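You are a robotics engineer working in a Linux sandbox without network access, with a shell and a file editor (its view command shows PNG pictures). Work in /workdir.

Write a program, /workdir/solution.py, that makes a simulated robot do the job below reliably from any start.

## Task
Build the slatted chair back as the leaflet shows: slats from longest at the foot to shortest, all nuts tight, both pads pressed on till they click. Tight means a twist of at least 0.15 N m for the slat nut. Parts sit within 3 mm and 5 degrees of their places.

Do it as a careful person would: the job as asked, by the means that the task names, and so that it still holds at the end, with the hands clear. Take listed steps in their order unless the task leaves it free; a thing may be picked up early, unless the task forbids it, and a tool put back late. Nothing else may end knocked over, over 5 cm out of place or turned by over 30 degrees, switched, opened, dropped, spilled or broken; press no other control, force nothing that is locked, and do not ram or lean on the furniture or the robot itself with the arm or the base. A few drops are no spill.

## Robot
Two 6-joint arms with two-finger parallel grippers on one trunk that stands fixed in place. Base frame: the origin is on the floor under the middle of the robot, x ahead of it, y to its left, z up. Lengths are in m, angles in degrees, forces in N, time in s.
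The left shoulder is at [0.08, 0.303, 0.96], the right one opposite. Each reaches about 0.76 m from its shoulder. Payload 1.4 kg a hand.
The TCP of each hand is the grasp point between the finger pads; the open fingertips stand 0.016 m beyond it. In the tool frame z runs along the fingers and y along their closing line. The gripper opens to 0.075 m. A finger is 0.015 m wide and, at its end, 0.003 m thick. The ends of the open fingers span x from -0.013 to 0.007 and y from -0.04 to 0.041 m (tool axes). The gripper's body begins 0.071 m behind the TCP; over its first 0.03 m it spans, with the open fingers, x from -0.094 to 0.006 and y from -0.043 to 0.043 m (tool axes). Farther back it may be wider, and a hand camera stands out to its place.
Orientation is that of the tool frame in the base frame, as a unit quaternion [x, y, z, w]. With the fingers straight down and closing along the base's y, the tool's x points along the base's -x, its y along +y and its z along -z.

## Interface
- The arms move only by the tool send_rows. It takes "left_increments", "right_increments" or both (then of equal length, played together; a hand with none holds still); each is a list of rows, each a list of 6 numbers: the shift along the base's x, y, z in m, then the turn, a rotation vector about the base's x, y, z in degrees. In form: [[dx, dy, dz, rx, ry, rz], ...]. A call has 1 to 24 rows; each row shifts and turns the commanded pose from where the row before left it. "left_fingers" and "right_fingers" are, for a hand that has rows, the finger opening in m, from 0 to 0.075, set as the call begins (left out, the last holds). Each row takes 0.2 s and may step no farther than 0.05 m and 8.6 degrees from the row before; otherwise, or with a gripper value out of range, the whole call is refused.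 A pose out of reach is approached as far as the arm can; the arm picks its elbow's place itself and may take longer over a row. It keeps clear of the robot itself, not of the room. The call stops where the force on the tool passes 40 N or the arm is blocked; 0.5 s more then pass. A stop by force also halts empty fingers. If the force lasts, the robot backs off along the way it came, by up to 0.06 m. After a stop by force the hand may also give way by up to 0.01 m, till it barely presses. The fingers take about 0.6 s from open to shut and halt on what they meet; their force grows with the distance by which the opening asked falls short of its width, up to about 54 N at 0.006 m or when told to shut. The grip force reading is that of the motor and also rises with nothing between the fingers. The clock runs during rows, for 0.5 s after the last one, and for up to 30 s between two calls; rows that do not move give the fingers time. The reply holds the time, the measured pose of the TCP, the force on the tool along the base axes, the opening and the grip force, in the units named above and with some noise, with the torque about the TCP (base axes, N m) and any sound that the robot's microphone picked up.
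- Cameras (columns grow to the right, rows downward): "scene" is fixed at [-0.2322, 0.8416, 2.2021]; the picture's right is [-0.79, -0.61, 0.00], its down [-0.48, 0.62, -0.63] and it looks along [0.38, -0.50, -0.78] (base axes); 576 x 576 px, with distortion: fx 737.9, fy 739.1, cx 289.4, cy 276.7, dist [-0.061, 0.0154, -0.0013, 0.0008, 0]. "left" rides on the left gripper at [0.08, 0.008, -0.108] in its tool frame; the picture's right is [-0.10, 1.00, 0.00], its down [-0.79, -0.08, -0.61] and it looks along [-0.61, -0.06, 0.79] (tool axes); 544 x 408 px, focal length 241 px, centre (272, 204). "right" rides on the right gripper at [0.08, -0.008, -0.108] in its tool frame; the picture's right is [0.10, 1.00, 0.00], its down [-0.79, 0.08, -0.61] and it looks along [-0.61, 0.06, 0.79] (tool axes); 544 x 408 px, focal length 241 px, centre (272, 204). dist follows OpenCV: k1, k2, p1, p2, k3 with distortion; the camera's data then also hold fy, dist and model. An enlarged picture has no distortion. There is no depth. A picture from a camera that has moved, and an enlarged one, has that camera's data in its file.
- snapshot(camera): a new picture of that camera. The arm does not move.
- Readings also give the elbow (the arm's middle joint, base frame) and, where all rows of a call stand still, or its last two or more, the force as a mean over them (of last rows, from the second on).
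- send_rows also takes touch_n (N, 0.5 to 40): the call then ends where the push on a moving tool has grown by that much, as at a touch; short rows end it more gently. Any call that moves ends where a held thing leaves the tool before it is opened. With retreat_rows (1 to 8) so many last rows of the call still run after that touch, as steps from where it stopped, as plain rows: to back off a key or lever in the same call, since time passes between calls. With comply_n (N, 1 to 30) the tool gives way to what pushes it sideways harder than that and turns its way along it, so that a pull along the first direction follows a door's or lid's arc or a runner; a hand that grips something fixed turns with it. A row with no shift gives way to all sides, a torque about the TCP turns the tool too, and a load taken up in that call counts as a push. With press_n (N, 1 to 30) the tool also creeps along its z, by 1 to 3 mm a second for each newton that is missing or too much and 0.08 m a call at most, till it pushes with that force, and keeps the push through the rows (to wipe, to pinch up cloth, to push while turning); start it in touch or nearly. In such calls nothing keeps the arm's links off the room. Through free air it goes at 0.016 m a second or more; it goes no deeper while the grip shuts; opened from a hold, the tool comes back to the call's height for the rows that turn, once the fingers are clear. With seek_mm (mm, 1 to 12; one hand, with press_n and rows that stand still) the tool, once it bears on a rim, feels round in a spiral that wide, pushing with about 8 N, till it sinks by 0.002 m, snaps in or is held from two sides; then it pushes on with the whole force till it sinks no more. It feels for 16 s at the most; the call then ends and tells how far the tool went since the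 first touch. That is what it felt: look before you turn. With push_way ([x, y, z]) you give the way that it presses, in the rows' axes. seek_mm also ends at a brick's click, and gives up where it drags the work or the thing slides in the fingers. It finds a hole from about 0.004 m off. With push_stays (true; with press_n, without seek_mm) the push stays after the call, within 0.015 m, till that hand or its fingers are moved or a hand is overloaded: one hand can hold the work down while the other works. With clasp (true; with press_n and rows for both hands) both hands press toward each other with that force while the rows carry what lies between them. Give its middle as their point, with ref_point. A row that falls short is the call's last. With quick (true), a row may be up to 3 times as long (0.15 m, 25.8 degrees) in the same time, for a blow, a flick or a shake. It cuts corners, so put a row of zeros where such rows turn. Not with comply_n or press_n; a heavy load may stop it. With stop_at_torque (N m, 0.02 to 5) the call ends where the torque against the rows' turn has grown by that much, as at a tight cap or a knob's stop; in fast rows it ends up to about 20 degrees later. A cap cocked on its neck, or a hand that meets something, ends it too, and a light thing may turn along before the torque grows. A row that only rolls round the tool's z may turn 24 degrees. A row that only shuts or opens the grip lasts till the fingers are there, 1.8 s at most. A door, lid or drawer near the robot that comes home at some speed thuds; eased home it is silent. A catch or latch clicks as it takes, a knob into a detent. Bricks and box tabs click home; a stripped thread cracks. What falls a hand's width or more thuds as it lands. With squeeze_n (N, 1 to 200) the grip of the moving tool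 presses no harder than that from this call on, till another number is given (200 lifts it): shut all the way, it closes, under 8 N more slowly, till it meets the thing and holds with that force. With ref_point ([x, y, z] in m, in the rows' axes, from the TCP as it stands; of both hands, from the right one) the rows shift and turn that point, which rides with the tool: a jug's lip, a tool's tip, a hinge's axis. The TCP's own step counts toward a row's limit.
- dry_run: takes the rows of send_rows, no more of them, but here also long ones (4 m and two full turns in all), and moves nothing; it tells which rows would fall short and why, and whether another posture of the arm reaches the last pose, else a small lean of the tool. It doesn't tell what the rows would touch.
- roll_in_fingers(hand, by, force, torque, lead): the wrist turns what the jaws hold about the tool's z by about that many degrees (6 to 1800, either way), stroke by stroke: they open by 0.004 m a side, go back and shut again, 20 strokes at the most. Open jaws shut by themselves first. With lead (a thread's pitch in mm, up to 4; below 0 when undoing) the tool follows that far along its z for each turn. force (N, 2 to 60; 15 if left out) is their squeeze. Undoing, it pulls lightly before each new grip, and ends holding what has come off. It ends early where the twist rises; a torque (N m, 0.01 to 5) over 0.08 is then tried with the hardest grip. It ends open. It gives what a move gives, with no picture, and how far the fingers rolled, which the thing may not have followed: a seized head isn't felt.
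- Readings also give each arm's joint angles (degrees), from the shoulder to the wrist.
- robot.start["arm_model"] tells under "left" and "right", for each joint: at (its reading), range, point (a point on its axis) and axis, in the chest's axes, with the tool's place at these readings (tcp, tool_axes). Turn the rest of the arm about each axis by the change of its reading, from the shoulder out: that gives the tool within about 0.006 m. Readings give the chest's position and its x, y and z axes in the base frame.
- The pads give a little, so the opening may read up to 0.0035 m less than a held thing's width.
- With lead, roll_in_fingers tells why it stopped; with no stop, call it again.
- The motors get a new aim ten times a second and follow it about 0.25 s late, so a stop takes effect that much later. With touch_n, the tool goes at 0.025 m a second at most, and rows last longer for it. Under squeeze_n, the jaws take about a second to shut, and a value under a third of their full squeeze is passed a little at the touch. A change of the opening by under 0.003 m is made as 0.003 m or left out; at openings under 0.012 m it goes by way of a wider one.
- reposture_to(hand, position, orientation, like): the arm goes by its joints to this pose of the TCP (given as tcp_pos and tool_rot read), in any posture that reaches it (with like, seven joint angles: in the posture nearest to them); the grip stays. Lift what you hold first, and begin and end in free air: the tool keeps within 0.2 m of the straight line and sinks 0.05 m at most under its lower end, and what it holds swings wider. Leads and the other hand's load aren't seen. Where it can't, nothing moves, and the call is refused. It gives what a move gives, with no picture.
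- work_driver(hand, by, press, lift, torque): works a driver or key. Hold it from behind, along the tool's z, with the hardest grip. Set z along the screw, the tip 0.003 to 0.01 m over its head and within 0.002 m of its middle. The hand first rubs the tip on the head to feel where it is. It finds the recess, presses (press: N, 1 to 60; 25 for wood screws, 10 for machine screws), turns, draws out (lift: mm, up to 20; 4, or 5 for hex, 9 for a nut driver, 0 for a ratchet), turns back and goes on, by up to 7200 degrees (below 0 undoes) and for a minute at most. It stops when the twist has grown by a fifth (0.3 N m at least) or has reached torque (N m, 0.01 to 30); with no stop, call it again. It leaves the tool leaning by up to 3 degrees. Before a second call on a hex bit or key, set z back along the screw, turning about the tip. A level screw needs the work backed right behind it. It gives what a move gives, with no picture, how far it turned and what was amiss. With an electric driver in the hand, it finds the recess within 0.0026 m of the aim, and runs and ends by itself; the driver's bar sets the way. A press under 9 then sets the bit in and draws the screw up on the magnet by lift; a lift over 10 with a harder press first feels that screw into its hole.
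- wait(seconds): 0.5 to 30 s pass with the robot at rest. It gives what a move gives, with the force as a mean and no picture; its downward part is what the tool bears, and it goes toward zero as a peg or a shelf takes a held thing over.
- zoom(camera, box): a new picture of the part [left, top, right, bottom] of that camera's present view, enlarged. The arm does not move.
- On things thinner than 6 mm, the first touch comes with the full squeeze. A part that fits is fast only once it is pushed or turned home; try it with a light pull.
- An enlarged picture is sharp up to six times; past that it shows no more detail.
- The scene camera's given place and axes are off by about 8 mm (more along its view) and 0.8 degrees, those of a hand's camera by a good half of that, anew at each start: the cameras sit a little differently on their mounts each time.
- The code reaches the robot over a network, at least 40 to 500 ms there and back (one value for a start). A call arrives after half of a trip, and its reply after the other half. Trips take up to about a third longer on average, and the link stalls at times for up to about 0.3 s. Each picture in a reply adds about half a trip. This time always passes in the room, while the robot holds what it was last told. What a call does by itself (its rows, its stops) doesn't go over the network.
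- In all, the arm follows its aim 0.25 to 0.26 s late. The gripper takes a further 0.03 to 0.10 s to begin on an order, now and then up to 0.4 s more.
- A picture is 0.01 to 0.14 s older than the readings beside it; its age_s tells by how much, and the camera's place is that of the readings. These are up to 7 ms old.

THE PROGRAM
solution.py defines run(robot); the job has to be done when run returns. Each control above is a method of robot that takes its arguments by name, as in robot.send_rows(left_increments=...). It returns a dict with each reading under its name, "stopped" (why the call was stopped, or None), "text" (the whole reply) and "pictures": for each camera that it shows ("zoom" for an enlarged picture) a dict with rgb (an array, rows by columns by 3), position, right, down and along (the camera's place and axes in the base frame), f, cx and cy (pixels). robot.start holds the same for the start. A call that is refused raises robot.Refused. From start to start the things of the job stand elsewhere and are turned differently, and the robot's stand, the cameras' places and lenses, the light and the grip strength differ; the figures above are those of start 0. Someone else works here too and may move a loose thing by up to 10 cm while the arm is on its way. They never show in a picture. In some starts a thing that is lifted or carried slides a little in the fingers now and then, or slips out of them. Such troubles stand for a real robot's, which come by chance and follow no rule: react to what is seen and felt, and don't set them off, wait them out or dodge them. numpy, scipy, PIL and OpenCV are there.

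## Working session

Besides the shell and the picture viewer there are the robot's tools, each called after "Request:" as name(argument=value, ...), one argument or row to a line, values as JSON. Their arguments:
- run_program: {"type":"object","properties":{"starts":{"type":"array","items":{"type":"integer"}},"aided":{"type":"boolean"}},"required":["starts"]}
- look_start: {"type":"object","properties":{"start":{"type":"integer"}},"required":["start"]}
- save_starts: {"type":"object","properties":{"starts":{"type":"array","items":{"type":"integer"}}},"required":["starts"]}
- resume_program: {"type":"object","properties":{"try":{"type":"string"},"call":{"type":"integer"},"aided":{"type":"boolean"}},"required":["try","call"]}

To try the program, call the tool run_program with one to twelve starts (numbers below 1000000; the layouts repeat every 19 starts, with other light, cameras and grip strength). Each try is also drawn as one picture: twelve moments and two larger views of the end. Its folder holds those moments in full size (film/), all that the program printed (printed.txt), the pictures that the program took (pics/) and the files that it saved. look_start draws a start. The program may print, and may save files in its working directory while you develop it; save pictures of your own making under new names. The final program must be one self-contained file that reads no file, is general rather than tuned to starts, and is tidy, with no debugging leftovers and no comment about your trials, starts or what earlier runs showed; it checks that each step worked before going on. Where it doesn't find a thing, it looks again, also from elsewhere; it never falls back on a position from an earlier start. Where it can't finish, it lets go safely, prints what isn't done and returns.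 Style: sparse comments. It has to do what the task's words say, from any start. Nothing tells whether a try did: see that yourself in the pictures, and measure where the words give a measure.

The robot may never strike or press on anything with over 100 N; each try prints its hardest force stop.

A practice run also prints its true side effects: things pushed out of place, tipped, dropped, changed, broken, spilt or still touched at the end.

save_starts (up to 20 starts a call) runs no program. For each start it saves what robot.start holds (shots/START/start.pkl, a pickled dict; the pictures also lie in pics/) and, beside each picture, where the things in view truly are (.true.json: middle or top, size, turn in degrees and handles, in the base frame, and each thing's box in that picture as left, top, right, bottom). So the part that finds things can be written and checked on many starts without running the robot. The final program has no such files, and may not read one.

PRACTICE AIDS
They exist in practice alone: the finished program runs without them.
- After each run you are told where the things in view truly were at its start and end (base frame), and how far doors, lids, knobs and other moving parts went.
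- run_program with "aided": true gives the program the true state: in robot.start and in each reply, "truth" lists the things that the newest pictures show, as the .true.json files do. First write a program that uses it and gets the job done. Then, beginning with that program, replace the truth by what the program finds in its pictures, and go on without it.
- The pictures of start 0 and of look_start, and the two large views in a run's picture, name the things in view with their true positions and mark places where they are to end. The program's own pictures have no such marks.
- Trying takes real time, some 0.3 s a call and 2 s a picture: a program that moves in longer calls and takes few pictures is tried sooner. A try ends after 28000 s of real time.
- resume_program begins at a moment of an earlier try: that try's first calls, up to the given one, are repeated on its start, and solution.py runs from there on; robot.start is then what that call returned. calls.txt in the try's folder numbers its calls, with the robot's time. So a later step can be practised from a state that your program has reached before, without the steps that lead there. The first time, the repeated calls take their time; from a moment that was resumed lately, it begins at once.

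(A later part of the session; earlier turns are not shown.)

```bash
cd /workdir; cat src/c_vision.py
```

```text
def ramp(x, a, b):
    return np.clip((x - a) / (b - a), 0, 1)


class View:
    """One picture, with the camera's true pose as far as it is known."""

    def __init__(self, picture, arm):
        self.rgb = np.asarray(picture['rgb']).astype(np.float32)
        self.f, self.centre = picture['f'], np.array([picture['cx'], picture['cy']]) - .5
        self.size = np.array(self.rgb.shape[1::-1])
        self.smooth = cv2.GaussianBlur(np.sqrt(self.rgb + 4), (0, 0), .8)
        self.T, self.q, self.play = arm.camera(), arm.q, arm.play
        self.cover(arm.eye, arm.width, arm.eye_doubt)
        self.sort_colours(arm.wood)

    def cover(self, eye, width, margin):
        """Mask the gripper's body and, unless margin is None, its fingers."""
        self.mask = np.zeros(self.rgb.shape[:2], np.uint8)
        for rings in finger_pieces(width) if margin is not None else []:
            outline = cv2.convexHull(self.project(move(inv(eye), np.vstack(rings) * MM)).round().astype(np.int32))
            cv2.fillConvexPoly(self.mask, outline, 1)
            cv2.polylines(self.mask, [outline], True, 1, int(2 * margin * self.f / 130 + 3))
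        self.mask[max(0, int(self.centre[1] + .33 * self.f)):] = 1

    def sort_colours(self, wood):
        """Rate each pixel against the table's colour, which is about wood."""
        logs = np.log(cv2.GaussianBlur(self.rgb, (0, 0), .7) + 4)
        tint = np.dstack([logs[..., 2] - logs[..., 0], logs[..., 1] - logs[..., 0], logs[..., 1]])
        bright = tint[(self.mask == 0) & (tint[..., 2] > np.percentile(tint[..., 2], 50))]
        for width in (.2, .1):
            like = bright[(np.abs(bright[:, :2] - wood[:2]) < width).all(1)]
            if len(like) > 3000:
                wood = np.median(like, 0)
        self.wood = wood
        cool, green, light = np.moveaxis(tint - wood, 2, 0)
        teal = ramp(green, .14, .22) * ramp(green - cool / 3, .05, .11) * ramp(cool - green, .45, .3) * ramp(cool - green, -.15, -.03)
        board, rough = ramp(cool, -.18, -.3), cv2.morphologyEx(light, cv2.MORPH_GRADIENT, np.ones((5, 5)))
        self.colour = {
            'teal': teal,
            'grey': ramp(cool, .1, .22) * ramp(green - .5 * cool, .2, .1) * ramp(cool, .75, .6) * ramp(light, -1, -.7) * (1 - teal),
            'black': ramp(light, -.6, -1.1) * ramp(cool, -.3, -.1) * ramp(green, .5, .35),
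            'board': board,
            'bare board': board * ramp(rough, .22, .14),
            'brass': ramp(cool, -.55, -.8),
            'table': ramp(np.abs(cool), .25, .15) * ramp(green, .2, .1) * ramp(light, -1.8, -1.4)}

    def project(self, P):
        return self.f * P[..., :2] / np.maximum(P[..., 2:], 1e-3) + self.centre

    def free(self, uv, margin=3):
        inside = ((uv >= margin) & (uv < self.size - 1 - margin)).all(-1)
        ij = np.clip(uv, 0, self.size - 1).round().astype(int)
        return inside & (self.mask[ij[..., 1], ij[..., 0]] == 0)

    def shows(self, P):
        """Whether the world points P are all in sight, and from well above."""
        return self.free(self.project(move(inv(self.T), P))).all() and unit(self.T[:3, 3] - P.mean(0))[2] > .65

    def sample(self, uv, image=None):
        uv = uv.astype(np.float32)
        return cv2.remap(self.smooth if image is None else image, uv[..., 0], uv[..., 1], cv2.INTER_LINEAR,
                         borderMode=cv2.BORDER_REPLICATE)

    def probe(self, colour, P, ignored=0):
        """How much the world points P have this colour, and which of them are in sight."""
        uv = self.project(move(inv(self.T), P))
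        value = self.sample(uv.reshape(-1, uv.shape[-2], 2), self.colour[colour] * (1 - ignored))
        return value.reshape(uv.shape[:-1]), self.free(uv, 1)

    def paint(self, layers):
        """An image in which each of the shapes, at its pose, has its value; later ones cover earlier ones."""
        image = np.zeros_like(self.mask)
        for shape, T, value in layers:
            for corners in shape.corners:
                ahead = move(inv(self.T) @ T, corners)
                ahead[:, 2] = np.maximum(ahead[:, 2], .01)
                cv2.fillConvexPoly(image, cv2.convexHull(self.project(ahead).round().astype(np.int32)), int(value))
        return image

    def halo(self, colour, shape, T):
        """How much the pixels just around a shape at T have this colour."""
        apart = cv2.distanceTransform(1 - self.paint([(shape, T, 1)]), cv2.DIST_L2, 3)
        apart *= norm((T - self.T)[:3, 3]) / MM / self.f
        band = (apart > 1.5) & (apart < 5) & (self.mask == 0)
        return self.colour[colour][band].sum() / max(band.sum(), 1)

    @staticmethod
    def strength(step):
        grey = step.mean(-1)
        return np.sqrt(grey ** 2 + 3 * ((step - grey[..., None]) ** 2).sum(-1))

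    def steps_across(self, uv, normal, reach, keep=4):
        """The strongest steps in colour along each normal: their offsets in pixels and their strengths."""
        line = uv[:, None] + np.arange(-reach - 1, reach + 2)[:, None] * normal[:, None]
        along = normal[:, None, ::-1] * [1, -1]
        colours = sum(self.sample(line + t * along) for t in (-1.5, 0, 1.5)) / 3
        g = self.strength(colours[:, 2:] - colours[:, :-2]) * self.free(line[:, 1:-1], 1)
        before, here, after = g[:, :-2], g[:, 1:-1], g[:, 2:]
        peak = np.where((here >= before) & (here > after) & (before > 0) & (after > 0), here, 0)
        fine = np.clip(.5 * (before - after) / np.minimum(before - 2 * here + after, -1e-6), -.5, .5)
        k = np.argsort(-peak, 1)[:, :keep]
        return k + 1 - reach + np.take_along_axis(fine, k, 1), np.take_along_axis(peak, k, 1)

    def hidden(self, P, others, grow=1):
        hidden = np.zeros(len(P), bool)
        for shape, T in others:
            hidden[~hidden] = shape.hides(move(inv(T), self.T[:3, 3]), move(inv(T), P[~hidden]), grow)
        return hidden

    def edges(self, shape, T, others=()):
        """The edge points in sight of a shape at T: their indices, pixels, normals and pixels per mm."""
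        C = inv(self.T) @ T
        i = np.where(shape.visible(inv(C)[:3, 3]))[0]
        P = move(C, shape.P[i])
        uv, scale = self.project(P), self.f * MM / np.maximum(P[:, 2], .02)
        along = self.project(P + shape.D[i] @ C[:3, :3].T * MM) - uv
        ok = self.free(uv) & (P[:, 2] > .02) & (np.linalg.norm(along, axis=1) > .2 * scale)
        ok[ok] = ~self.hidden(move(T, shape.P[i[ok]]), others)
        return i[ok], uv[ok], unit(along[ok])[:, ::-1] * [1, -1], scale[ok]


@dataclass
class Fit:
    T: np.ndarray
    information: np.ndarray
    score: float
    count: int


NO_FIT = Fit(np.eye(4), np.zeros((6, 6)), 0, 0)


def fit(views, shape, T, prior, others=(), reaches=(3, 2, 1)):
    """Lay a shape's edges onto the pictures, starting from the pose T, whose covariance is prior."""
    guess, weight = T, np.linalg.inv(prior)
    for reach in reaches:
        found = []
        for view in views:
            i, uv, normal, scale = view.edges(shape, T, others)
            if len(i) > 2:
                offset, g = view.steps_across(uv, normal, int(min(60, 3 + 1.3 * reach * scale.max())))
                g = g ** 2 / (g ** 2 + .25 ** 2) * np.sqrt(g / (g.max(1, keepdims=True) + 1e-6))
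                found.append((view, i, normal, (uv * normal).sum(1)[:, None] + offset, g, scale))
        if not found:
            return Fit(guess, np.zeros((6, 6)), 0, 0)
        for width in reach * np.array([.6, .5, .4, .35, .3, .25]):
            H, b, hits = np.zeros((6, 6)), np.zeros(6), []
            for view, i, normal, target, g, scale in found:
                world = move(T, shape.P[i])
                P = move(inv(view.T), world)
                miss = target - (view.project(P) * normal).sum(1)[:, None]
                w = g * np.exp(-.5 * (miss / np.hypot(width * scale, .6)[:, None]) ** 2)
                w /= w.sum(1, keepdims=True) + .15
                G = np.c_[normal, -(normal * P[:, :2]).sum(1) / P[:, 2]] * (view.f / P[:, 2:]) @ view.T[:3, :3].T
                J = np.c_[G, np.cross(world - T[:3, 3], G)]
                trust = .25 / (np.hypot(.15 * scale, .4) ** 2 + (.3 * width * scale) ** 2)
                H += (J.T * (trust * w.sum(1))) @ J
                b += J.T @ (trust * (w * miss).sum(1))
                hits.append(w.sum(1)[shape.kind[i] != Shape.FAINT])
            T = nudge(T, np.linalg.solve(H + weight, b - weight @ gap(T, guess)))
    hits = np.concatenate(hits)
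    return Fit(T, H, hits.sum() / max(len(hits), 1), len(hits))


def slide(view, shape, poses, reach, others=()):
    """Slide each pose across the picture by up to reach mm onto the edges there; best first."""
    found = []
    for T in poses:
        i, uv, normal, scale = view.edges(shape, T, others)
        if len(i) < 12:
            continue
        some = np.linspace(0, len(i) - 1, min(len(i), 160)).astype(int)
        scale = np.median(scale)
        pitch = max(1., .6 * scale, reach * scale / 16)
        span = int(reach * scale / pitch) + 1
        shifts = np.mgrid[-span:span + 1, -span:span + 1].reshape(2, -1).T * pitch
        uv, step = uv[some] + shifts[:, None], max(1.2, .8 * pitch) * normal[some]
        g = view.strength(view.sample(uv + step) - view.sample(uv - step)) ** 2
        score = np.where(view.free(uv, 1), g / (g + .8 ** 2), .2).mean(1)
        found.append((score.max(), pose(p=view.T[:3, :2] @ shifts[np.argmax(score)] * MM / scale) @ T))
    return [T for _, T in sorted(found, key=lambda entry: -entry[0])]


def colour_shares(view, kind, poses, others=()):
    """For each pose and each group of probes, how well the colours agree; nan where the group is out of sight."""
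    poses, shares = np.array(poses), []
    for points, wanted in kind.shape.probes:
        P = points @ poses[:, :3, :3].transpose(0, 2, 1) + poses[:, None, :3, 3]
        value, seen = view.probe(kind.colour, P)
        seen &= ~view.hidden(P.reshape(-1, 3), others).reshape(seen.shape)
        share = ((1 - np.abs(value - wanted)) * seen).sum(1) / np.maximum(seen.sum(1), 1)
        shares.append(np.where(seen.sum(1) > 1, share + .15 * (1 - wanted), np.nan))
    return np.array(shares).T


def colour_match(view, kind, T, others=(), unseen=.7):
    return np.nan_to_num(colour_shares(view, kind, [T], others), nan=unseen).min()


def colours_agree(views, kind, T, others, unseen):
    """Whether a part at T has its colours; a small one that is not flat is told by its outline or its brass."""
    if slope(T) < 15 or kind.long:
        return colour_match(views[0], kind, T, others, unseen) > .6
    if not colour_shares(views[0], kind, [T], others)[0, 0] > .5:
        return False
    brass = move(T, kind.shape.brass)
    if not len(brass):
        return views[-1].halo(kind.colour, kind.shape, T) < .35
    brass = brass[~views[-1].hidden(brass, [(kind.shape, T), *others], -.3)]
    return len(brass) < 8 or views[-1].probe('brass', brass)[0].sum() > 1


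def along_sight(view, T, rise):
    """The pose T moved along its line of sight until it is rise mm higher."""
    ray = (T - view.T)[:3, 3]
    return pose(p=ray / ray[2] * rise * MM) @ T


def centred(view, kind, T, pitch):
    """Tip a slat by pitch and slide it over its patch of colour until its hole and its ends agree."""
    ray = (T - view.T)[:3, 3]
    x, y, _ = T[:3, 0] - ray / ray[2] * np.tan(pitch * DEG)
    T = pose(p=T[:3, 3]) @ turn(z=np.arctan2(y, x) / DEG)
    poses = np.array([along_sight(view, T, rise) @ turn(z=yaw) @ turn(y=pitch)
                      for rise in (0, 6, 12, -6, -13, -20) for yaw in (0, -3, 3)])
    shifts = np.array([shift(along, across) for along in range(-60, 61, 3) for across in (-8, -4, 0, 4, 8)])
    poses = (poses[:, None] @ shifts).reshape(-1, 4, 4)
    closed, _ = view.probe(kind.colour, (poses @ shift(z=SLAT_HEIGHT))[:, :3, 3])
    scores = np.nan_to_num(colour_shares(view, kind, poses)).sum(1) - closed
    best = poses[scores > scores.max() - .05]
    return best[np.argmin(np.linalg.norm(best[:, :3, 3] - np.median(best[:, :3, 3], 0), axis=1))]


def patches(view, kind, table, most, ignored=0):
    """Poses on the table at which a patch of the right colour and outline lies."""
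    cell = 3 if kind.long else 2
    grid = np.mgrid[160:760:cell, -800:800:cell] * MM
    value, seen = view.probe(kind.colour, np.dstack([*grid, np.full(grid[0].shape, table + kind.middle * MM)]), ignored)
    value, seen = value * seen, seen.astype(np.float32)
    half = int(norm(kind.size) / 2 + 14) // cell
    x, y = np.mgrid[-half:half + 1, -half:half + 1] * cell
    scores, yaws = [], np.arange(0, min(kind.period, 180), 4 if kind.long else 45 if kind.size[0] < 40 else 15)
    for yaw in yaws * DEG:
        beyond = np.maximum(np.abs(x * np.cos(yaw) + y * np.sin(yaw)) - kind.size[0] / 2,
                            np.abs(y * np.cos(yaw) - x * np.sin(yaw)) - kind.size[1] / 2)
        means = []
        for zone in (beyond < -2, (beyond > 5) & (beyond < 13)):
            kernel = zone.astype(np.float32) / zone.sum()
            means.append(cv2.filter2D(value, -1, kernel) / np.maximum(cv2.filter2D(seen, -1, kernel), .7))
        scores.append(means[0] - means[1])
    reached = (np.hypot(grid[0] - .06, np.abs(grid[1]) - .3) < .64) & (grid[0] > .2)
    best, which, poses = np.max(scores, 0) * reached, np.argmax(scores, 0), []
    while len(poses) < most and best.max() > .25:
        i, j = np.unravel_index(np.argmax(best), best.shape)
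        poses.append(pose(p=[*grid[:, i, j], table + kind.rest * MM]) @ turn(z=yaws[which[i, j]]))
        apart = move(inv(poses[-1]), np.dstack([*grid, grid[0]]))[..., :2] / MM
        best[(np.abs(apart) < .75 * np.array(kind.size)).all(2)] = 0
    return poses
```

```bash
cd /workdir; cat src/e_parts.py
```

```text
@dataclass(eq=False)
class Kind:
    """A sort of part; lengths in mm.

    centre is the height at which it is gripped; middle and rest are the usual heights of its outline and its bottom
    above the table. It looks the same when turned by period, and may come to lie at one of its slopes.
    The fingers close along one of its yaws, at one of offsets along it, with their tips one of tips above its lowest point.
    """
    name: str
    shape: Shape
    colour: str
    size: tuple
    centre: float
    middle: float
    rest: float
    period: int
    slopes: tuple = ()
    squeeze: float = 200
    yaws: tuple = (0, 180)
    leans: tuple = (0,)
    tips: tuple = (2.5,)
    offsets: tuple = (0,)

    @property
    def long(self):
        return self.size[0] > 100

    def width(self, grip):
        return self.size[int(abs(grip[1, 0]) < .7)]

    def tumbled(self, T):
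        """The poses about T in which it may lie when it is not flat."""
        ways, spins = ((0, 180), (0,)) if self.long else (range(0, 360, 30), (0, self.period / 2))
        return [T @ shift(z=self.centre) @ turn(z=way) @ turn(x=angle) @ turn(z=spin) @ shift(z=-self.centre)
                for angle in self.slopes for way in ways for spin in spins]

    def grips(self, T, table):
        """The ways to take it at T: a cost, the tool pose, and its pose in the tool frame once the fingers are shut."""
        centred, floor = T @ shift(z=self.centre), self.shape.lowest(T)
        for yaw, lean, tips, offset in itertools.product(self.yaws, self.leans, self.tips, self.offsets):
            across = (T @ turn(z=yaw))[:3, 1]
            rise = np.arcsin(np.clip(across[2], -1, 1)) / DEG
            lean, way = np.clip(rise + lean, -18, 18), np.arctan2(-across[0], across[1]) / DEG
            if abs(lean - rise) > 25 or (tips < 0 and floor < table + 15 * MM):
                continue
            squared = nudge(centred, np.r_[0, 0, 0, turn(z=way)[:3, 0] * (lean - rise) * DEG]) @ shift(z=-self.centre)
            squared[2, 3] += max(0, floor - self.shape.lowest(squared))
            for tilt in TILTS:
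                R = down(way, tilt, lean)
                dip = 6 * np.sin(abs(tilt) * DEG) + (self.width(inv(R) @ T) / 2 + 7) * np.sin(abs(lean) * DEG)
                depth = min(self.centre - tips, ((centred[2, 3] - floor) / MM - tips - dip) / -R[2, 2])
                tool = pose(p=(centred @ shift(offset))[:3, 3]) @ R @ shift(z=depth - 16)
                grip = inv(tool) @ squared
                cost = (tilt ** 2 + (180 - slope(grip)) ** 2) / 600 + abs(lean - rise) / 6 + abs(lean) / 12
                yield cost + (tips - self.tips[0]) / 4 + abs(offset) / 6, tool, grip


TILTS = (0, 8, -8, 15, -16, 21, 27)
SPINE = Kind('spine', spine_shape(), 'grey', (363, 56), 8, 14, 0, 360, leans=(0, -5, 5), tips=(4,))
BUFFER = Kind('buffer', buffer_shape(), 'black', (36, 32), 6, 11, 3, 180, (25, 50, 90), 20, (0, 90, 180, 270))
NUT = Kind('nut', nut_shape(), 'grey', (25, 25), 9, 24, 13, 45, (25, 51, 90), 30, range(0, 360, 45), (0, -5, 5), (3.5,))
PAD = Kind('pad', pad_shape(), 'black', (74, 52), 15, 27, 9, 180, (20, 40), 30, leans=range(-15, 16, 3), tips=(3,))
SLATS = [Kind(f'{name} slat', slat_shape(length, keys), 'teal', (length, 40), 3.3, 32, 21, 180, (20, 40),
              tips=(-4, .7, 2.5), offsets=(0, -42, 42))
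         for name, length, keys in (('extra long', 320, (-KEY_AT, KEY_AT)), ('long', 284, ()), ('medium', 248, ()),
                                    ('short', 212, ()))]


@dataclass(eq=False)
class Step:
    """One part and its seat on the spine, or on the part of the step base.

    The part meets its post travel mm above the seat and, until it is fastened, stands proud mm above it.
    rests are places on the spine where it can wait for a new grip; under is the step whose part it fastens.
    """
    name: str
    kind: Kind
    seat: np.ndarray
    travel: float
    rests: list
    proud: int = 0
    base: 'Step' = None
    under: 'Step' = None


def leaflet():
    slat, nut, pad = BAR_TOP + BUFFER_HEIGHT, SLAT_TOP + 1, KEY_FOOT + 1

    def on_slats(places, out, rise, yaw):
        incline = (bow(out + 20) - bow(out - 20)) / 40 / DEG
        return [shift(x, 0, SLAT_TOP) @ turn(z=90 * way) @ shift(out, 0, rise) @ turn(y=-incline) @ turn(z=yaw)
                for x in places for way in (-1, 1)]
    on_bar = [shift(x + 40, 0, BAR_TOP) @ turn(z=yaw) for x in POSTS[:3] for yaw in (0, 90)]
    on_foot = [shift(-161, 0, FOOT_TOP) @ turn(z=90)]
    across_slats = on_slats(POSTS[1:3] + 40, 43, 1, 90)
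    buffers = [Step(f'buffer {k + 1}', BUFFER, shift(x, 0, BAR_TOP), POST_TOP - BAR_TOP, on_bar) for k, x in enumerate(POSTS)]
    slats = [Step(kind.name, kind, shift(x, 0, slat) @ turn(z=90), POST_TOP - slat, on_foot) for kind, x in zip(SLATS, POSTS)]
    nuts = [Step(f'nut {k + 1}', NUT, shift(x, 0, nut), STUD_TOP - nut, on_slats(POSTS[1:], 36, .2, 0), 6, under=slats[k])
            for k, x in enumerate(POSTS)]
    pads = [Step(f'pad {k + 1}', PAD, shift(x, 0, pad), KEY_TOP - pad, across_slats, 2, slats[0])
            for k, x in enumerate((KEY_AT, -KEY_AT))]
    return buffers + slats + nuts + pads


def recognise(views, kind, T, reach, others=(), fresh=False):
    """The best fit of a part within about reach mm of T, or None; fresh if T comes from its colour alone."""
    def plausible(found):
        if found.count < 60 or found.score < (.6 if kind.long else .68):
            return False
        trusted = not fresh and found.score > .72 and slope(found.T) < 20
        return trusted or colours_agree(views, kind, found.T, others, 0 if fresh else .7)

    def best_of(guesses, height, tilt):
        prior = spread(np.eye(3), np.array([reach, reach, height]), np.array([tilt, tilt, 10]))
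        fits = [fit(views, kind.shape, guess, prior, others, (5, 3, 1.5, 1)) for guess in guesses]
        return max(filter(plausible, fits), key=lambda found: found.score, default=NO_FIT)

    def slid(poses):
        return slide(views[0 if kind.long else -1], kind.shape, poses, reach, others)
    up, unsure = shift(z=kind.centre), fresh or slope(T) > 20
    upright = level(T @ up) @ inv(up) if slope(T) > 20 else T
    yaws = range(0, kind.period, 15) if kind is NUT or (unsure and not kind.long) else (-2, 0, 2) if unsure else (0,)
    guesses = [upright] + slid([upright @ turn(z=yaw) for yaw in yaws])[:3]
    best = best_of(guesses, *((8, 4 if kind.long else 8) if unsure else (4, 1 if kind.long else 4)))
    if unsure and best.score < .8:
        tumbled = best_of([T] + slid(kind.tumbled(upright)), 8, 10)
        if tumbled.score > best.score + .02 + slope(tumbled.T) / 1500:
            best = tumbled
    if best is NO_FIT:
        return None
    if slope(best.T) > (45 if kind is PAD else 20):
        return best
    flat = best_of([along_sight(views[0], level(best.T @ up), ((T - best.T) @ up)[2, 3] / MM) @ inv(up)], 3, .4)
    return flat if flat.score > best.score - (.05 if kind is PAD else .025) else best


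def find_spine(view, table):
    """The spine, wholly in sight anywhere in a wide picture, however wrong the camera's pose still is."""
    (inside, _), (outside, _) = SPINE.shape.probes

    def share(colour, points, poses):
        return np.prod(view.probe(colour, np.array([move(T, points) for T in poses])), 0).mean(1)
    guesses = [pose(p=(patch - view.T)[:3, 3] * far) @ patch @ shift(along, across) @ turn(z=yaw + end)
               for patch in patches(view, SPINE, table, 3) for far in np.arange(-.25, .16, .05)
               for along in range(-75, 76, 15) for across in (-10, 0, 10) for yaw in (-4, 0, 4) for end in (0, 180)]
    if not guesses:
        return None
    scores = share('grey', inside, guesses) + share('table', outside, guesses)
    fits = [fit([view], SPINE.shape, guess, spread(np.eye(3), 20, 5), (), (10, 6, 4, 2, 1))
            for guess in slide(view, SPINE.shape, [guesses[k] for k in np.argsort(-scores)[:20]], 15)[:6]]
    fits = [f for f in fits if f.score > .55 and share('grey', inside, [f.T]) > .7
            and share('table', outside, [f.T]) > .55]
    return max(fits, key=lambda f: f.score, default=None)


class Calibration:
    """Finds the true kinematics of both arms, and the spine, from views of the spine."""

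    def __init__(self, arms, spine):
        self.arms, self.spine, self.sights, self.misfits = arms, level(spine), [], []
        self.covariance = np.diag(np.r_[Arm.SPREAD, Arm.SPREAD, [.03] * 3, .1] ** 2)

    def add(self, arm, view, found):
        """Take in one view, unless it is at odds with all that is known so far."""
        sight = arm, view.q, view.play, inv(view.T) @ found.T
        noise = np.linalg.inv(found.information + np.eye(6)) + spread(np.eye(3), .5, .12)
        e, J = self.jacobian(*sight)
        if e @ np.linalg.solve(J @ self.covariance @ J.T + noise, e) < 15 ** 2:
            self.sights.append((*sight, np.linalg.cholesky(np.linalg.inv(noise)).T))
            for _ in range(3):
                self.solve()

    def jacobian(self, arm, q, play, seen):
        """How the spine's place as seen, less its true place, changes with each unknown."""
        here, J, first = arm.camera(q, play) @ seen, np.zeros((6, 52)), 24 * self.arms.index(arm)
        for k, d in enumerate(np.eye(24) * 1e-5):
            J[:, first + k] = gap(arm.camera(q, play, arm.errors + d) @ seen, here) / 1e-5
        J[[0, 1, 2, 5], range(48, 52)] = -1
        return gap(here, self.spine), J

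    def solve(self):
        prior = np.r_[Arm.SPREAD, Arm.SPREAD, [1] * 4] ** -2.
        pull = prior * np.r_[np.ravel([Arm.USUAL - arm.errors for arm in self.arms]), np.zeros(4)]
        terms = [(weight @ e, weight @ J) for *sight, weight in self.sights for e, J in [self.jacobian(*sight)]]
        self.misfits = np.zeros(len(terms))
        for scale in (64, 64, 32, 16, 8, 6, 4, 4):
            trust = 1 / (1 + (self.misfits / scale) ** 4)
            self.covariance = np.linalg.inv(np.diag(prior) + sum(t * J.T @ J for t, (_, J) in zip(trust, terms)))
            step = self.covariance @ (pull - sum(t * J.T @ e for t, (e, J) in zip(trust, terms)))
            self.misfits = np.array([norm(e + J @ step) for e, J in terms])
        for k, arm in enumerate(self.arms):
            arm.errors = arm.errors + step[24 * k:24 * k + 24]
        self.spine = nudge(self.spine, np.r_[step[48:51], 0, 0, step[51]])

    def count(self, arm):
        """How many of this arm's views agree."""
        return sum(sight[0] is arm and misfit < 8 for sight, misfit in zip(self.sights, self.misfits))

    def doubt(self, arm, q):
        """Covariance of where the spine will be seen from the joint angles q."""
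        _, J = self.jacobian(arm, q, arm.play, inv(arm.camera(q, arm.play)) @ self.spine)
        return J @ self.covariance @ J.T


def fit_fingers(arm, views):
    """Find the fingers in pictures that were all taken at the present opening."""
    eye = arm.mount @ nudge(np.eye(4), np.r_[0, 0, 0, arm.errors[Arm.MOUNT][3:]])
    for view in views:
        view.T = eye
        view.cover(eye, arm.width, None)
    shape, prior = fingers_shape(arm.width), spread(np.eye(3), 6, .3)
    guesses = slide(views[0], shape, [shift(*d * np.array([.6, 0, -.8])) for d in (-10, -5, 0, 5, 10)], 14)[:2]
    found = max((fit(views, shape, guess, prior, (), (4, 2, 1)) for guess in guesses), key=lambda f: f.score)
    if found.score < .5:
        raise Trouble(f'the {arm.name} camera does not show its fingers')
    arm.eye, arm.eye_doubt = inv(found.T) @ eye, 1
```

```bash
cd /workdir; cat src/d_arm.py src/f_job.py
```

```text
class Trouble(Exception):
    """A step did not work."""


class Chain:
    """The arm as its motors read it."""

    def __init__(self, start, hand):
        model, chest = start['arm_model'][hand], np.round(start['chest position'], 3)
        self.used = [j for j, axis in enumerate(model['axis']) if np.any(axis)]
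        self.at = np.radians(model['at'])[self.used]
        self.low, self.high = np.radians(model['range'])[self.used].T
        self.point = np.array(model['point'])[self.used] + chest
        self.axis = unit(np.array(model['axis'])[self.used])
        self.tool = pose(Rotation.from_matrix(np.array(model['tool_axes']).T).as_matrix(), model['tcp'] + chest)

    def forward(self, q, jacobian=False):
        R, t, points, axes = np.eye(3), np.zeros(3), [], []
        for p, a, angle in zip(self.point, self.axis, q - self.at):
            points.append(R @ p + t)
            axes.append(R @ a)
            R = R @ rot(a * angle)
            t = points[-1] - R @ p
        T = pose(R, t) @ self.tool
        return (T, np.c_[np.cross(axes, T[:3, 3] - points), axes].T) if jacobian else T

    def solve(self, T, q):
        for k in range(20):
            F, J = self.forward(q, True)
            e = gap(T, F)
            if np.abs(e).max() < 1e-6:
                return q
            d = J.T @ np.linalg.solve(J @ J.T + 1e-7 * np.eye(6), e)
            q = q + d * min(1, .6 / np.abs(d).max())
            if q[2] < 20 * DEG and k > 4:
                break
            q[2] = max(q[2], 20 * DEG)
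        return None


class Arm:
    BASE, JOINTS, MOUNT, SLACK = (slice(k, k + 6) for k in range(0, 24, 6))
    USUAL = np.r_[np.zeros(18), np.array([.12, 0, 0, 0, .12, .12]) * DEG]
    SPREAD = np.r_[[8 * MM] * 3, [1 * DEG] * 3, [2.5 * DEG] * 6, [5 * MM] * 3, [.6 * DEG] * 3,
                   np.array([.06, .02, .02, .03, .06, .06]) * DEG]

    def __init__(self, link, name):
        self.link, self.name, self.chain = link, name, Chain(link.reply, name)
        self.side = 1 if name == 'left' else -1
        self.mount = shift(80, 8 * self.side, -108) @ turn(z=5.6 * self.side) @ turn(y=-37.74) @ turn(z=90)
        self.eye, self.eye_doubt = self.mount.copy(), 8
        self.errors, self.wood = self.USUAL.copy(), np.array([-.25, -.07, 5.])
        self.q, self.aim = self.chain.at.copy(), self.chain.at.copy()
        self.play, self.way = np.zeros(6), np.zeros(6)
        self.bias, self.lag = np.zeros(6), np.array([.27, 1.1, .6, .55, .55, .5]) * DEG
        self.doubt = np.tile(np.diag([.3, .25]) ** 2, (6, 1, 1))
        self.kick = np.full((2, 6), .2 * DEG)
        self.held = self.grip = self.first_grip = None
        self.astray = True
        self.read(link.reply)

    def read(self, reply):
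        def value(key):
            return np.array(reply[f'{self.name}_{key}'])
        q = np.radians(value('joint angles'))[self.chain.used]
        F, J = self.chain.forward(q, True)
        W = np.repeat([.1 * MM, .05 * DEG], 3) ** -2.
        miss = gap(pose(Rotation.from_quat(value('tool_rot')).as_matrix(), value('tcp_pos')), F)
        q += np.linalg.solve((J.T * W) @ J + np.eye(6) / (.06 * DEG) ** 2, J.T @ (W * miss))
        self.q, self.play = q, np.clip(self.play + (q - self.q) / (.12 * DEG), -1, 1)
        self.width = float(value('gripper_width')) / MM
        self.force = np.array(reply.get(f'{self.name}_mean force', value('ft_force')))
        self.torque = value('torque')[2]

    def camera(self, q=None, play=None, errors=None):
        q, play = (self.q, self.play) if q is None else (q, play)
        x = self.errors if errors is None else errors
        flange = self.chain.forward(q + x[self.JOINTS] - x[self.SLACK] * play)
        return nudge(np.eye(4), x[self.BASE]) @ flange @ self.mount @ nudge(np.eye(4), x[self.MOUNT])

    def tool(self, q=None):
        return self.camera(q, self.play) @ inv(self.eye)

    def joints(self, T, near=None, margin=0):
        """The motor angles that truly put the tool at T; None if it is out of reach."""
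        x, chain = self.errors, self.chain
        flange = inv(nudge(np.eye(4), x[self.BASE])) @ T @ self.eye @ inv(self.mount @ nudge(np.eye(4), x[self.MOUNT]))
        offset = x[self.JOINTS] - x[self.SLACK] * self.play
        if near is None:
            dx, dy = (flange @ shift(z=-200))[:2, 3] - chain.point[0, :2]
            swing = np.arctan2(dy, dx) / DEG
            roll = (heading(flange @ turn(y=180)) - swing + 180) % 360 - 180
            if abs(roll) > 135 or np.hypot(dx, dy) > .6:
                return None
            near = np.radians([-swing * self.side, 45, 75, 60, 90, roll * self.side])
        q = chain.solve(flange, near + offset)
        if q is None:
            return None
        q -= offset
        x, y, z = (chain.forward(q) @ shift(-38, 0, -86))[:3, 3]
        from_trunk = norm(np.maximum([x - .11, abs(y) - .41, z - .865], 0)) / MM
        low, high = np.maximum(chain.low / DEG + 1.5, [-90, -24, 27, -90, 0, -180]), np.minimum(chain.high / DEG - 1.5, 154)
        room = np.minimum(q / DEG - low, high - q / DEG) / [1, 1, 2, 1, 1, 1]
        return q if room.min() > margin and from_trunk > 130 + 2 * margin else None

    def effort(self, T, margin):
        """How awkward it is to hold the tool at T."""
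        x, y, z = move(T, np.outer([1, .75, .5], self.eye[:3, 3])).T
        behind_trunk = ((x < .175) & (np.abs(y) < .42) & (z < .87)).any()
        q = self.joints(T, margin=margin) if -.48 < T[2, 0] < .3 and abs(T[2, 1]) < .35 and not behind_trunk else None
        return np.inf if q is None else (q[5] / (130 * DEG)) ** 2 + (max(0, 55 - q[2] / DEG) / 25) ** 2

    def picture(self, call, **arguments):
        pictures = self.link.ask(call, camera=self.name, **arguments)['pictures']
        return View(pictures['zoom' if call == 'zoom' else self.name], self)

    def snapshot(self):
        view = self.picture('snapshot')
        self.wood = view.wood
        return view

    def zoom(self, wide, point, radius):
        P = move(inv(self.camera()), point)
        half = wide.size * np.clip(radius * MM * wide.f / max(P[2], .02) / wide.size[1], 1 / 12, 1 / 2.5)
        middle = np.clip(wide.project(P), half, wide.size - half)
        return self.picture('zoom', box=[int(v) for v in np.r_[middle - half, middle + half]])

    def look(self, point, radius):
        wide = self.snapshot()
        return [wide, self.zoom(wide, point, radius)]

    def send(self, aims, fingers=None, **options):
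        aims = np.clip(aims, self.chain.low + DEG, self.chain.high - DEG)
        frames = [self.chain.forward(q) for q in [self.aim, *aims]]
        rows = [(gap(B, A) / np.repeat([1, DEG], 3)).tolist() for A, B in itertools.pairwise(frames)]
        if fingers is not None:
            options[f'{self.name}_fingers'] = float(np.clip(fingers * MM, 0, .075))
        reply = self.link.call('send_rows', **{f'{self.name}_increments': rows}, **options)
        arrived = not reply['stopped'] and 'out of reach' not in reply['text']
        self.aim = aims[-1] if arrived else self.q + self.bias
        self.astray |= not arrived
        if 'now the measured one' in reply['text']:
            for arm in self.link.arms:
                arm.aim, arm.astray = arm.q, True
        return arrived

    def rest(self, rows=3, **options):
        return self.send([self.aim] * rows, **options)

    def steps(self, a, b, mm):
        e = gap(self.chain.forward(b), self.chain.forward(a))
        size = max(norm(e[:3]) / MM, norm(e[3:]) / DEG * 5, np.abs(b - a).max() / DEG * 3.5)
        n = max(1, int(np.ceil(size / mm)))
        return [a + (b - a) * (k + 1) / n for k in range(n)]

    def follow(self, path, speed=38, still=3, free=True, wait=0, **options):
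        """Run through the joint angles of path, aiming beyond them by as much as friction holds each joint back."""
        aims, last = [self.aim] + [self.q + self.bias] * wait, self.q
        for q in path:
            moving = np.abs(q - last) > .03 * DEG
            self.way = np.where(moving, np.sign(q - last), self.way)
            ahead = self.bias + self.lag * self.way * np.where(moving, 1, .6)
            if np.abs(last + ahead - aims[-1]).max() > .6 * DEG:
                aims += self.steps(aims[-1], last + ahead, 38)
            aims += self.steps(aims[-1], q + ahead, speed)
            before, last = last, q
        aims = aims[1:] + aims[-1:] * still
        if not all(self.send(part, **options) for part in np.array_split(aims, (len(aims) + 23) // 24)):
            return False
        if free and still > 1 and not self.astray:
            self.learn(before)
        return True

    def learn(self, before):
        """Update each joint's friction and sag from where it came to rest."""
        for j in np.where((self.q - before) * self.way > .1 * DEG)[0]:
            h, P = np.array([1, self.way[j]]), self.doubt[j] + np.diag([.04, .015]) ** 2
            miss, variance = self.aim[j] - self.q[j] - self.bias[j] - self.lag[j] * self.way[j], h @ P @ h + .2 ** 2
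            gain = P @ h / variance * ((miss / DEG) ** 2 < 9 * variance)
            self.doubt[j] = P - np.outer(gain, h @ P)
            self.bias[j] = np.clip(self.bias[j] + gain[0] * miss, -.45 * DEG, .45 * DEG)
            self.lag[j] = np.clip(self.lag[j] + gain[1] * miss, .1 * DEG, 3 * DEG)

    def reset(self):
        """Give the robot a known aim again; only in free air."""
        aim, like = self.q + self.bias, np.zeros(7)
        T, like[self.chain.used] = self.chain.forward(aim), aim / DEG
        self.link.call('reposture_to', hand=self.name, position=T[:3, 3].tolist(), like=like.tolist(),
                       orientation=Rotation.from_matrix(T[:3, :3]).as_quat().tolist())
        self.aim, self.astray = aim, False

    def line(self, start, T):
        """Joint angles along the straight line from the angles start to the pose T."""
        end = self.joints(T)
        if end is None:
            raise Trouble(f'the {self.name} hand does not reach')
        first, path = self.tool(start), []
        n = int(max(norm(T[:3, 3] - first[:3, 3]) / .075, np.abs(end - start).max() / (21 * DEG))) + 1
        for t in np.arange(1, n) / n:
            q = start + t * (end - start)
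            straight = self.joints(pose(self.tool(q)[:3, :3], first[:3, 3] + t * (T - first)[:3, 3]), q)
            path.append(q if straight is None else straight)
        return path + [end]

    def go(self, *poses, **options):
        path = [self.q]
        for T in poses:
            path += self.line(path[-1], T)
        return self.follow(path[1:], **options)

    def jacobian(self, grip):
        here = self.tool() @ grip
        return np.array([gap(self.tool(self.q + 1e-3 * d) @ grip, here) for d in np.eye(6)]).T / 1e-3

    def pulse(self, step, start):
        """Turn joints by less than friction allows in a steady move, with a brief pull."""
        way, before, centre = np.sign(step), self.q, np.r_[start[:3], self.q[3:]] + self.bias
        j = (way > 0).astype(int), np.arange(6)
        self.way = np.zeros(6)
        self.send([centre + way * (self.lag + self.kick[j]) + 2.5 * step, centre])
        self.kick[j] = np.minimum(self.kick[j] + np.clip(way * (step - self.q + before), -.15 * DEG, .2 * DEG), 1.2 * DEG)

    def land(self, T, grip, beyond=3, within=.22):
        """Aim with the wrist, then lower the point grip of the tool through T with the shoulder alone."""
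        start = self.q
        for tolerance in within + np.linspace(0, .28, 10):
            e, J = gap(T, self.tool() @ grip), self.jacobian(grip)
            miss, step = e - J[:, 1] * e[2] / J[2, 1], np.zeros(6)
            square = abs(miss[5]) < 4 * within * DEG
            if (square and norm(miss[:2]) < tolerance * MM) or np.abs(self.q - start)[3:5].max() > 3 * DEG:
                break
            axes, joints = ([0, 1, 2], [1, 3, 4]) if square else ([0, 1, 2, 5], [1, 3, 4, 5])
            step[joints] = np.linalg.solve(J[np.ix_(axes, joints)], e[axes])
            step[1] = 0
            self.pulse(np.clip(step, -.8 * DEG, .8 * DEG) * (np.abs(step) > .04 * DEG), start)
        self.way = np.zeros(6)
        self.follow([self.q + np.eye(6)[1] * (e[2] - beyond * MM) / J[2, 1]], speed=2.5, still=2, free=False)

    def sink(self, T, grip, within, newtons):
        """Lower the point grip of the tool with the shoulder until it is within so many mm of T or bears on something."""
        last = np.inf
        for _ in range(7):
            short = (self.tool() @ grip - T)[2, 3]
            if short < within * MM or self.force[2] > newtons:
                break
            at_rest, last = last - short < .5 * MM, short
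            self.send([self.aim - np.eye(6)[1] * at_rest * .7 * short / self.jacobian(grip)[2, 1]] * 3)

    def settle(self, T, within):
        """Make up for what the last move fell short of the tool pose T."""
        if norm((self.tool() - T)[:3, 3]) > 1.5 * within * MM:
            self.land(T, np.eye(4), 0, within)
        self.sink(T, np.eye(4), 1.5 * within, 6)

    def press(self, newtons, until_click=False):
        """Push straight down, harder and harder, until the hand bears with this force."""
        while self.force[2] < newtons and not (until_click and self.link.clicks):
            deeper = self.joints(shift(z=-np.clip(newtons - self.force[2], 4, 9)) @ self.tool(self.aim), self.aim)
            if deeper is None or (self.tool() - self.tool(deeper))[2, 3] > .12:
                return
            if not self.send(self.steps(self.aim, deeper, 4.6) + [deeper] * 2):
                raise Trouble(f'the {self.name} arm was stopped while it pressed')


class Link:
    def __init__(self, robot):
        self.robot, self.reply, self.clicks = robot, robot.start, 0
        self.arms = [Arm(self, name) for name in ('left', 'right')]

    def ask(self, name, **arguments):
        try:
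            reply = getattr(self.robot, name)(**arguments)
        except self.robot.Refused as refusal:
            raise Trouble(f'the robot refused: {refusal}') from refusal
        self.clicks += len(re.findall('heard:.*(snap|click)', reply['text']))
        return reply

    def call(self, name, **arguments):
        self.reply = self.ask(name, **arguments)
        for arm in self.arms:
            arm.read(self.reply)
        return self.reply


CLEAR = 78


def outline(T, length, width):
    return move(T, ring(length, width, 1, 10, n=2) * MM)


class Bench:
    """Moves the hands over the table and keeps track of what stands on it."""

    def __init__(self, robot):
        self.link = Link(robot)
        self.arms = self.left, self.right = self.link.arms
        self.spine, self.origin, self.table, self.fitted = None, None, .74, {}
        self.lost, self.last_seen = False, None

    def things(self, but=None):
        """The spine and what is on it, as shapes with their poses."""
        parts = [(step.kind.shape, self.spine @ T) for step, T in self.fitted.items() if step is not but]
        return [(SPINE.shape, self.spine)] + parts

    def over_assembly(self, P):
        """Whether any of the world points P lies over the rectangle that the assembly spans."""
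        corners = np.vstack([move(inv(self.spine) @ T, shape.P[::4])[:, :2] for shape, T in self.things()])
        P = move(inv(self.spine), P)[..., :2]
        return ((P > corners.min(0)) & (P < corners.max(0))).all(-1).any()

    def raised(self, arm, T):
        """The tool pose T at a height where the hand and its load pass over everything, drawn in if need be."""
        lowest = (T @ shift(z=16))[2, 3] - 3 * MM
        if arm.held:
            lowest = min(lowest, (T @ arm.grip)[2, 3])
        clear = CLEAR + 12 * bool(arm.held) + 16 * any(step.kind is PAD for step in self.fitted)
        T = pose(p=UP * max(0, self.table + clear * MM - lowest)) @ T
        inward = unit(np.r_[arm.chain.point[0, :2] - T[:2, 3], 0])
        return next((U for d in range(0, 80, 4) if arm.joints(U := pose(p=inward * d * MM) @ T) is not None), T)

    def go(self, arm, *poses, **options):
        arrived = arm.go(*poses, **options)
        if arm.held and arm.width < arm.held.size[1] - 8:
            name, arm.held, self.last_seen = arm.held.name, None, arm.tool()[:2, 3]
            raise Trouble(f'the {name} slipped out of the {arm.name} hand')
        if not arrived:
            raise Trouble(f'the {arm.name} arm was stopped on its way')

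    def rise(self, arm, still=0, **options):
        here = arm.tool()
        high, halfway = self.raised(arm, here), shift(z=18) @ here
        if high[2, 3] > here[2, 3] + 6 * MM:
            poses = [halfway, high] if high[2, 3] > halfway[2, 3] and arm.joints(halfway) is not None else [high]
            self.go(arm, *poses, still=still, **options)
        if arm.astray:
            arm.reset()

    def travel(self, arm, T, still=5, **options):
        other = self.arms[arm is self.left]
        if norm((other.tool() - T)[:2, 3]) < .36 or other.tool()[1, 3] * other.side < .22:
            self.park(other)
        self.rise(arm)
        self.go(arm, self.raised(arm, T), still=still, **options)

    def park(self, arm):
        self.rise(arm)
        self.go(arm, pose(p=[.22, .58 * arm.side, np.clip(arm.tool()[2, 3], .88, .93)]) @ down(50 * arm.side), still=0)

    def look_over(self, arm, points, heights=(.17,), **options):
        """A wide picture from high up, with the points as clear of the fingers as can be; None if out of reach."""
        choices, middle = [], points.mean(0)
        for yaw, tilt, lean in itertools.product(range(-90, 91, 45), (0, 10, 20), (-8, 0, 8)):
            R = down(yaw, tilt, lean)
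            eye = R @ arm.eye
            ray = eye[:3, :3] @ [0, -.42, 1]
            for height, back in itertools.product(heights, (0, .04, .08, .14)):
                p = middle - eye[:3, 3] + ray * (self.table + height + eye[2, 3] - middle[2]) / ray[2]
                T = pose(p=p + back * unit(np.r_[arm.chain.point[0, :2] - p[:2], 0])) @ R
                P = move(inv(T @ arm.eye), points)
                worst = np.maximum(np.abs(P[:, 0]) / P[:, 2], np.abs(P[:, 1] / P[:, 2] + .44) / .34).max()
                choices.append((max(worst, .85) + abs(yaw) / 900 + abs(lean) / 200 + tilt / 400 + back + height, T))
        for _, T in sorted(choices, key=lambda choice: choice[0]):
            if T[0, 3] > .2 and arm.joints(T, margin=4) is not None:
                self.travel(arm, T, **options)
                return arm.snapshot()
        return None

    def search_spine(self, arm, **options):
        spots = [(.41, 0), (.48, .04), (.34, .04), (.41, -.1), (.41, .12), (.54, 0), (.27, 0)]
        places = [self.spine] * (self.spine is not None) + [pose(p=[*spot, self.table]) @ turn(z=90) for spot in spots]
        for place in places:
            view = self.look_over(arm, outline(place, 400, 130), **options)
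            if found := view and find_spine(view, self.table):
                return view, found
        raise Trouble('the spine is not to be seen')

    def calibrate(self):
        self.park(self.left)
        self.park(self.right)
        calibration = None
        for arm in self.arms:
            arm.errors = Arm.USUAL.copy()
        for arm in self.arms:
            view, found = self.search_spine(arm, fingers=40)
            calibration = calibration or Calibration(self.arms, found.T)
            calibration.add(arm, view, found)
            self.spine, self.table = calibration.spine, calibration.spine[2, 3]
            views, candidates = [], self.viewpoints(arm)
            while candidates and len(views) < 16 and calibration.count(arm) < 11:
                doubts = [calibration.doubt(arm, q) for q in candidates]
                k = int(np.argmax([np.linalg.slogdet(P + spread(np.eye(3), .5, .12))[1] for P in doubts]))
                self.go(arm, arm.tool(candidates.pop(k)), still=5)
                view, P = arm.snapshot(), doubts[k] + spread(np.eye(3), 1, .3)
                views.append(view)
                guess = slide(view, SPINE.shape, [calibration.spine], min(30, 3 * np.trace(P[:3, :3]) ** .5 / MM))
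                found = fit([view], SPINE.shape, (guess or [calibration.spine])[0], 4 * P, (), (8, 5, 3, 2, 1))
                if found := found if found.score > .62 else find_spine(view, self.table):
                    calibration.add(arm, view, found)
            if calibration.count(arm) < 8:
                raise Trouble('the views of the spine do not agree')
            fit_fingers(arm, [arm.zoom(view, (arm.tool() @ shift(z=4))[:3, 3], 30)] + views)
        self.spine, self.table = calibration.spine, calibration.spine[2, 3]
        self.origin = self.spine[:2, 3].copy()

    def viewpoints(self, arm):
        """Joint angles of many different poses from which the camera sees most of the spine."""
        random, found = np.random.default_rng(1), []
        landmarks = move(self.spine, np.c_[np.r_[POSTS, -160], np.zeros(5), np.full(5, 20)] * MM)
        for _ in range(4000):
            offset = random.uniform([-.2, -.12, .115], [.02, .3, .19]) * [1, arm.side, 1]
            T = pose(p=self.spine[:3, 3] + offset) @ down(*random.uniform([-110, -12, -10], [110, 28, 10]))
            P = move(inv(T @ arm.eye), landmarks)
            in_sight = (np.abs(P[:, 0]) < P[:, 2]) & (P[:, 1] > -.72 * P[:, 2]) & (P[:, 1] < 0)
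            if in_sight.sum() > 3 and T[0, 3] > .22 and (q := arm.joints(T, margin=4)) is not None:
                found.append(q)
            if len(found) == 50:
                break
        return found

    def see_spine(self, arm, views, reaches=(4, 30), loose=(), but=None):
        """Take the spine's pose afresh from these pictures: by its own edges, or else with all that is on it."""
        loose = list(loose) + ([(arm.held.shape, arm.tool() @ arm.grip)] if arm.held else [])
        whole = Group([(shape, inv(self.spine) @ T) for shape, T in self.things(but)])
        flat = pose(p=[*self.spine[:2, 3], self.table]) @ turn(z=heading(self.spine))
        ways = (SPINE.shape, self.things(but)[1:] + loose), (whole, loose)
        for reach, count, (shape, others) in itertools.product(reaches, (80, 40), ways):
            yaws = range(-9, 10, 3) if reach < 50 else range(-24, 25, 4)
            guesses = [flat] if reach < 5 else slide(views[0], shape, [flat @ turn(z=yaw) for yaw in yaws], reach, others)
            prior = spread(np.eye(3), np.array([reach, reach, 2]), np.array([.4, .4, reach / 4]))
            found = max((fit(views, shape, pose(p=[*T[:2, 3], self.table]) @ turn(z=heading(T)), prior, others,
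                             (9,) * (reach > 50) + (5, 3, 1.5, 1)) for T in guesses[:3]), key=lambda f: f.score, default=None)
            if found and found.count > count and found.score > (.7 if count < 80 else .55 if reach < 5 else .62):
                self.spine, self.lost = found.T, False
                return
        self.lost = True
        raise Trouble('the spine is not where it was')

    def see_grip(self, arm, views):
        """Take the held part's pose in the fingers afresh from these pictures."""
        kind, tool, found = arm.held, arm.tool(), None
        views, spins = views if kind in SLATS else views[-1:], (0, -15, 15) if kind is NUT else (0,)
        near = [arm.grip] + [shift(x, 0, z) @ arm.grip for x in (-4, 4) for z in (-5, 5) if kind is PAD]
        slid = [shift(x, 0, z) @ arm.first_grip for x in (-4, 4) for z in (0, 5, 10, 15)]
        swung = [shift(z=8) @ turn(roll, swing) @ shift(z=-8) @ arm.first_grip
                 for roll in range(-20, 21, 10) for swing in range(-36, 37, 6)]
        for grips in (near, slid, swung):
            reach, sway = (22, (6, 8)) if grips is swung else (8, (2, 1.5 if kind is PAD else 8))
            prior = spread(tool, np.array([4, .8, 4]), np.array([*sway, 10 if kind is NUT else 1.5]))
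            guesses = [tool @ grip @ turn(z=spin) for grip in grips for spin in spins]
            guesses = guesses * (grips is not swung) + slide(views[-1], kind.shape, guesses, reach)[:reach // 5]
            best = max((fit(views, kind.shape, guess, prior, self.things(), (4, 2.5, 1.5, 1)) for guess in guesses or [found.T]),
                       key=lambda f: f.score)
            found = best if not found or best.score > found.score + .03 else found
            if found.score > (.76 if kind is PAD else .68):
                break
        if found.score < .5:
            raise Trouble(f'the {kind.name} is not to be seen in the {arm.name} hand')
        spin = round(heading(inv(found.T) @ tool @ arm.grip) / kind.period) * kind.period
        arm.grip = inv(tool) @ found.T @ turn(z=spin)
```

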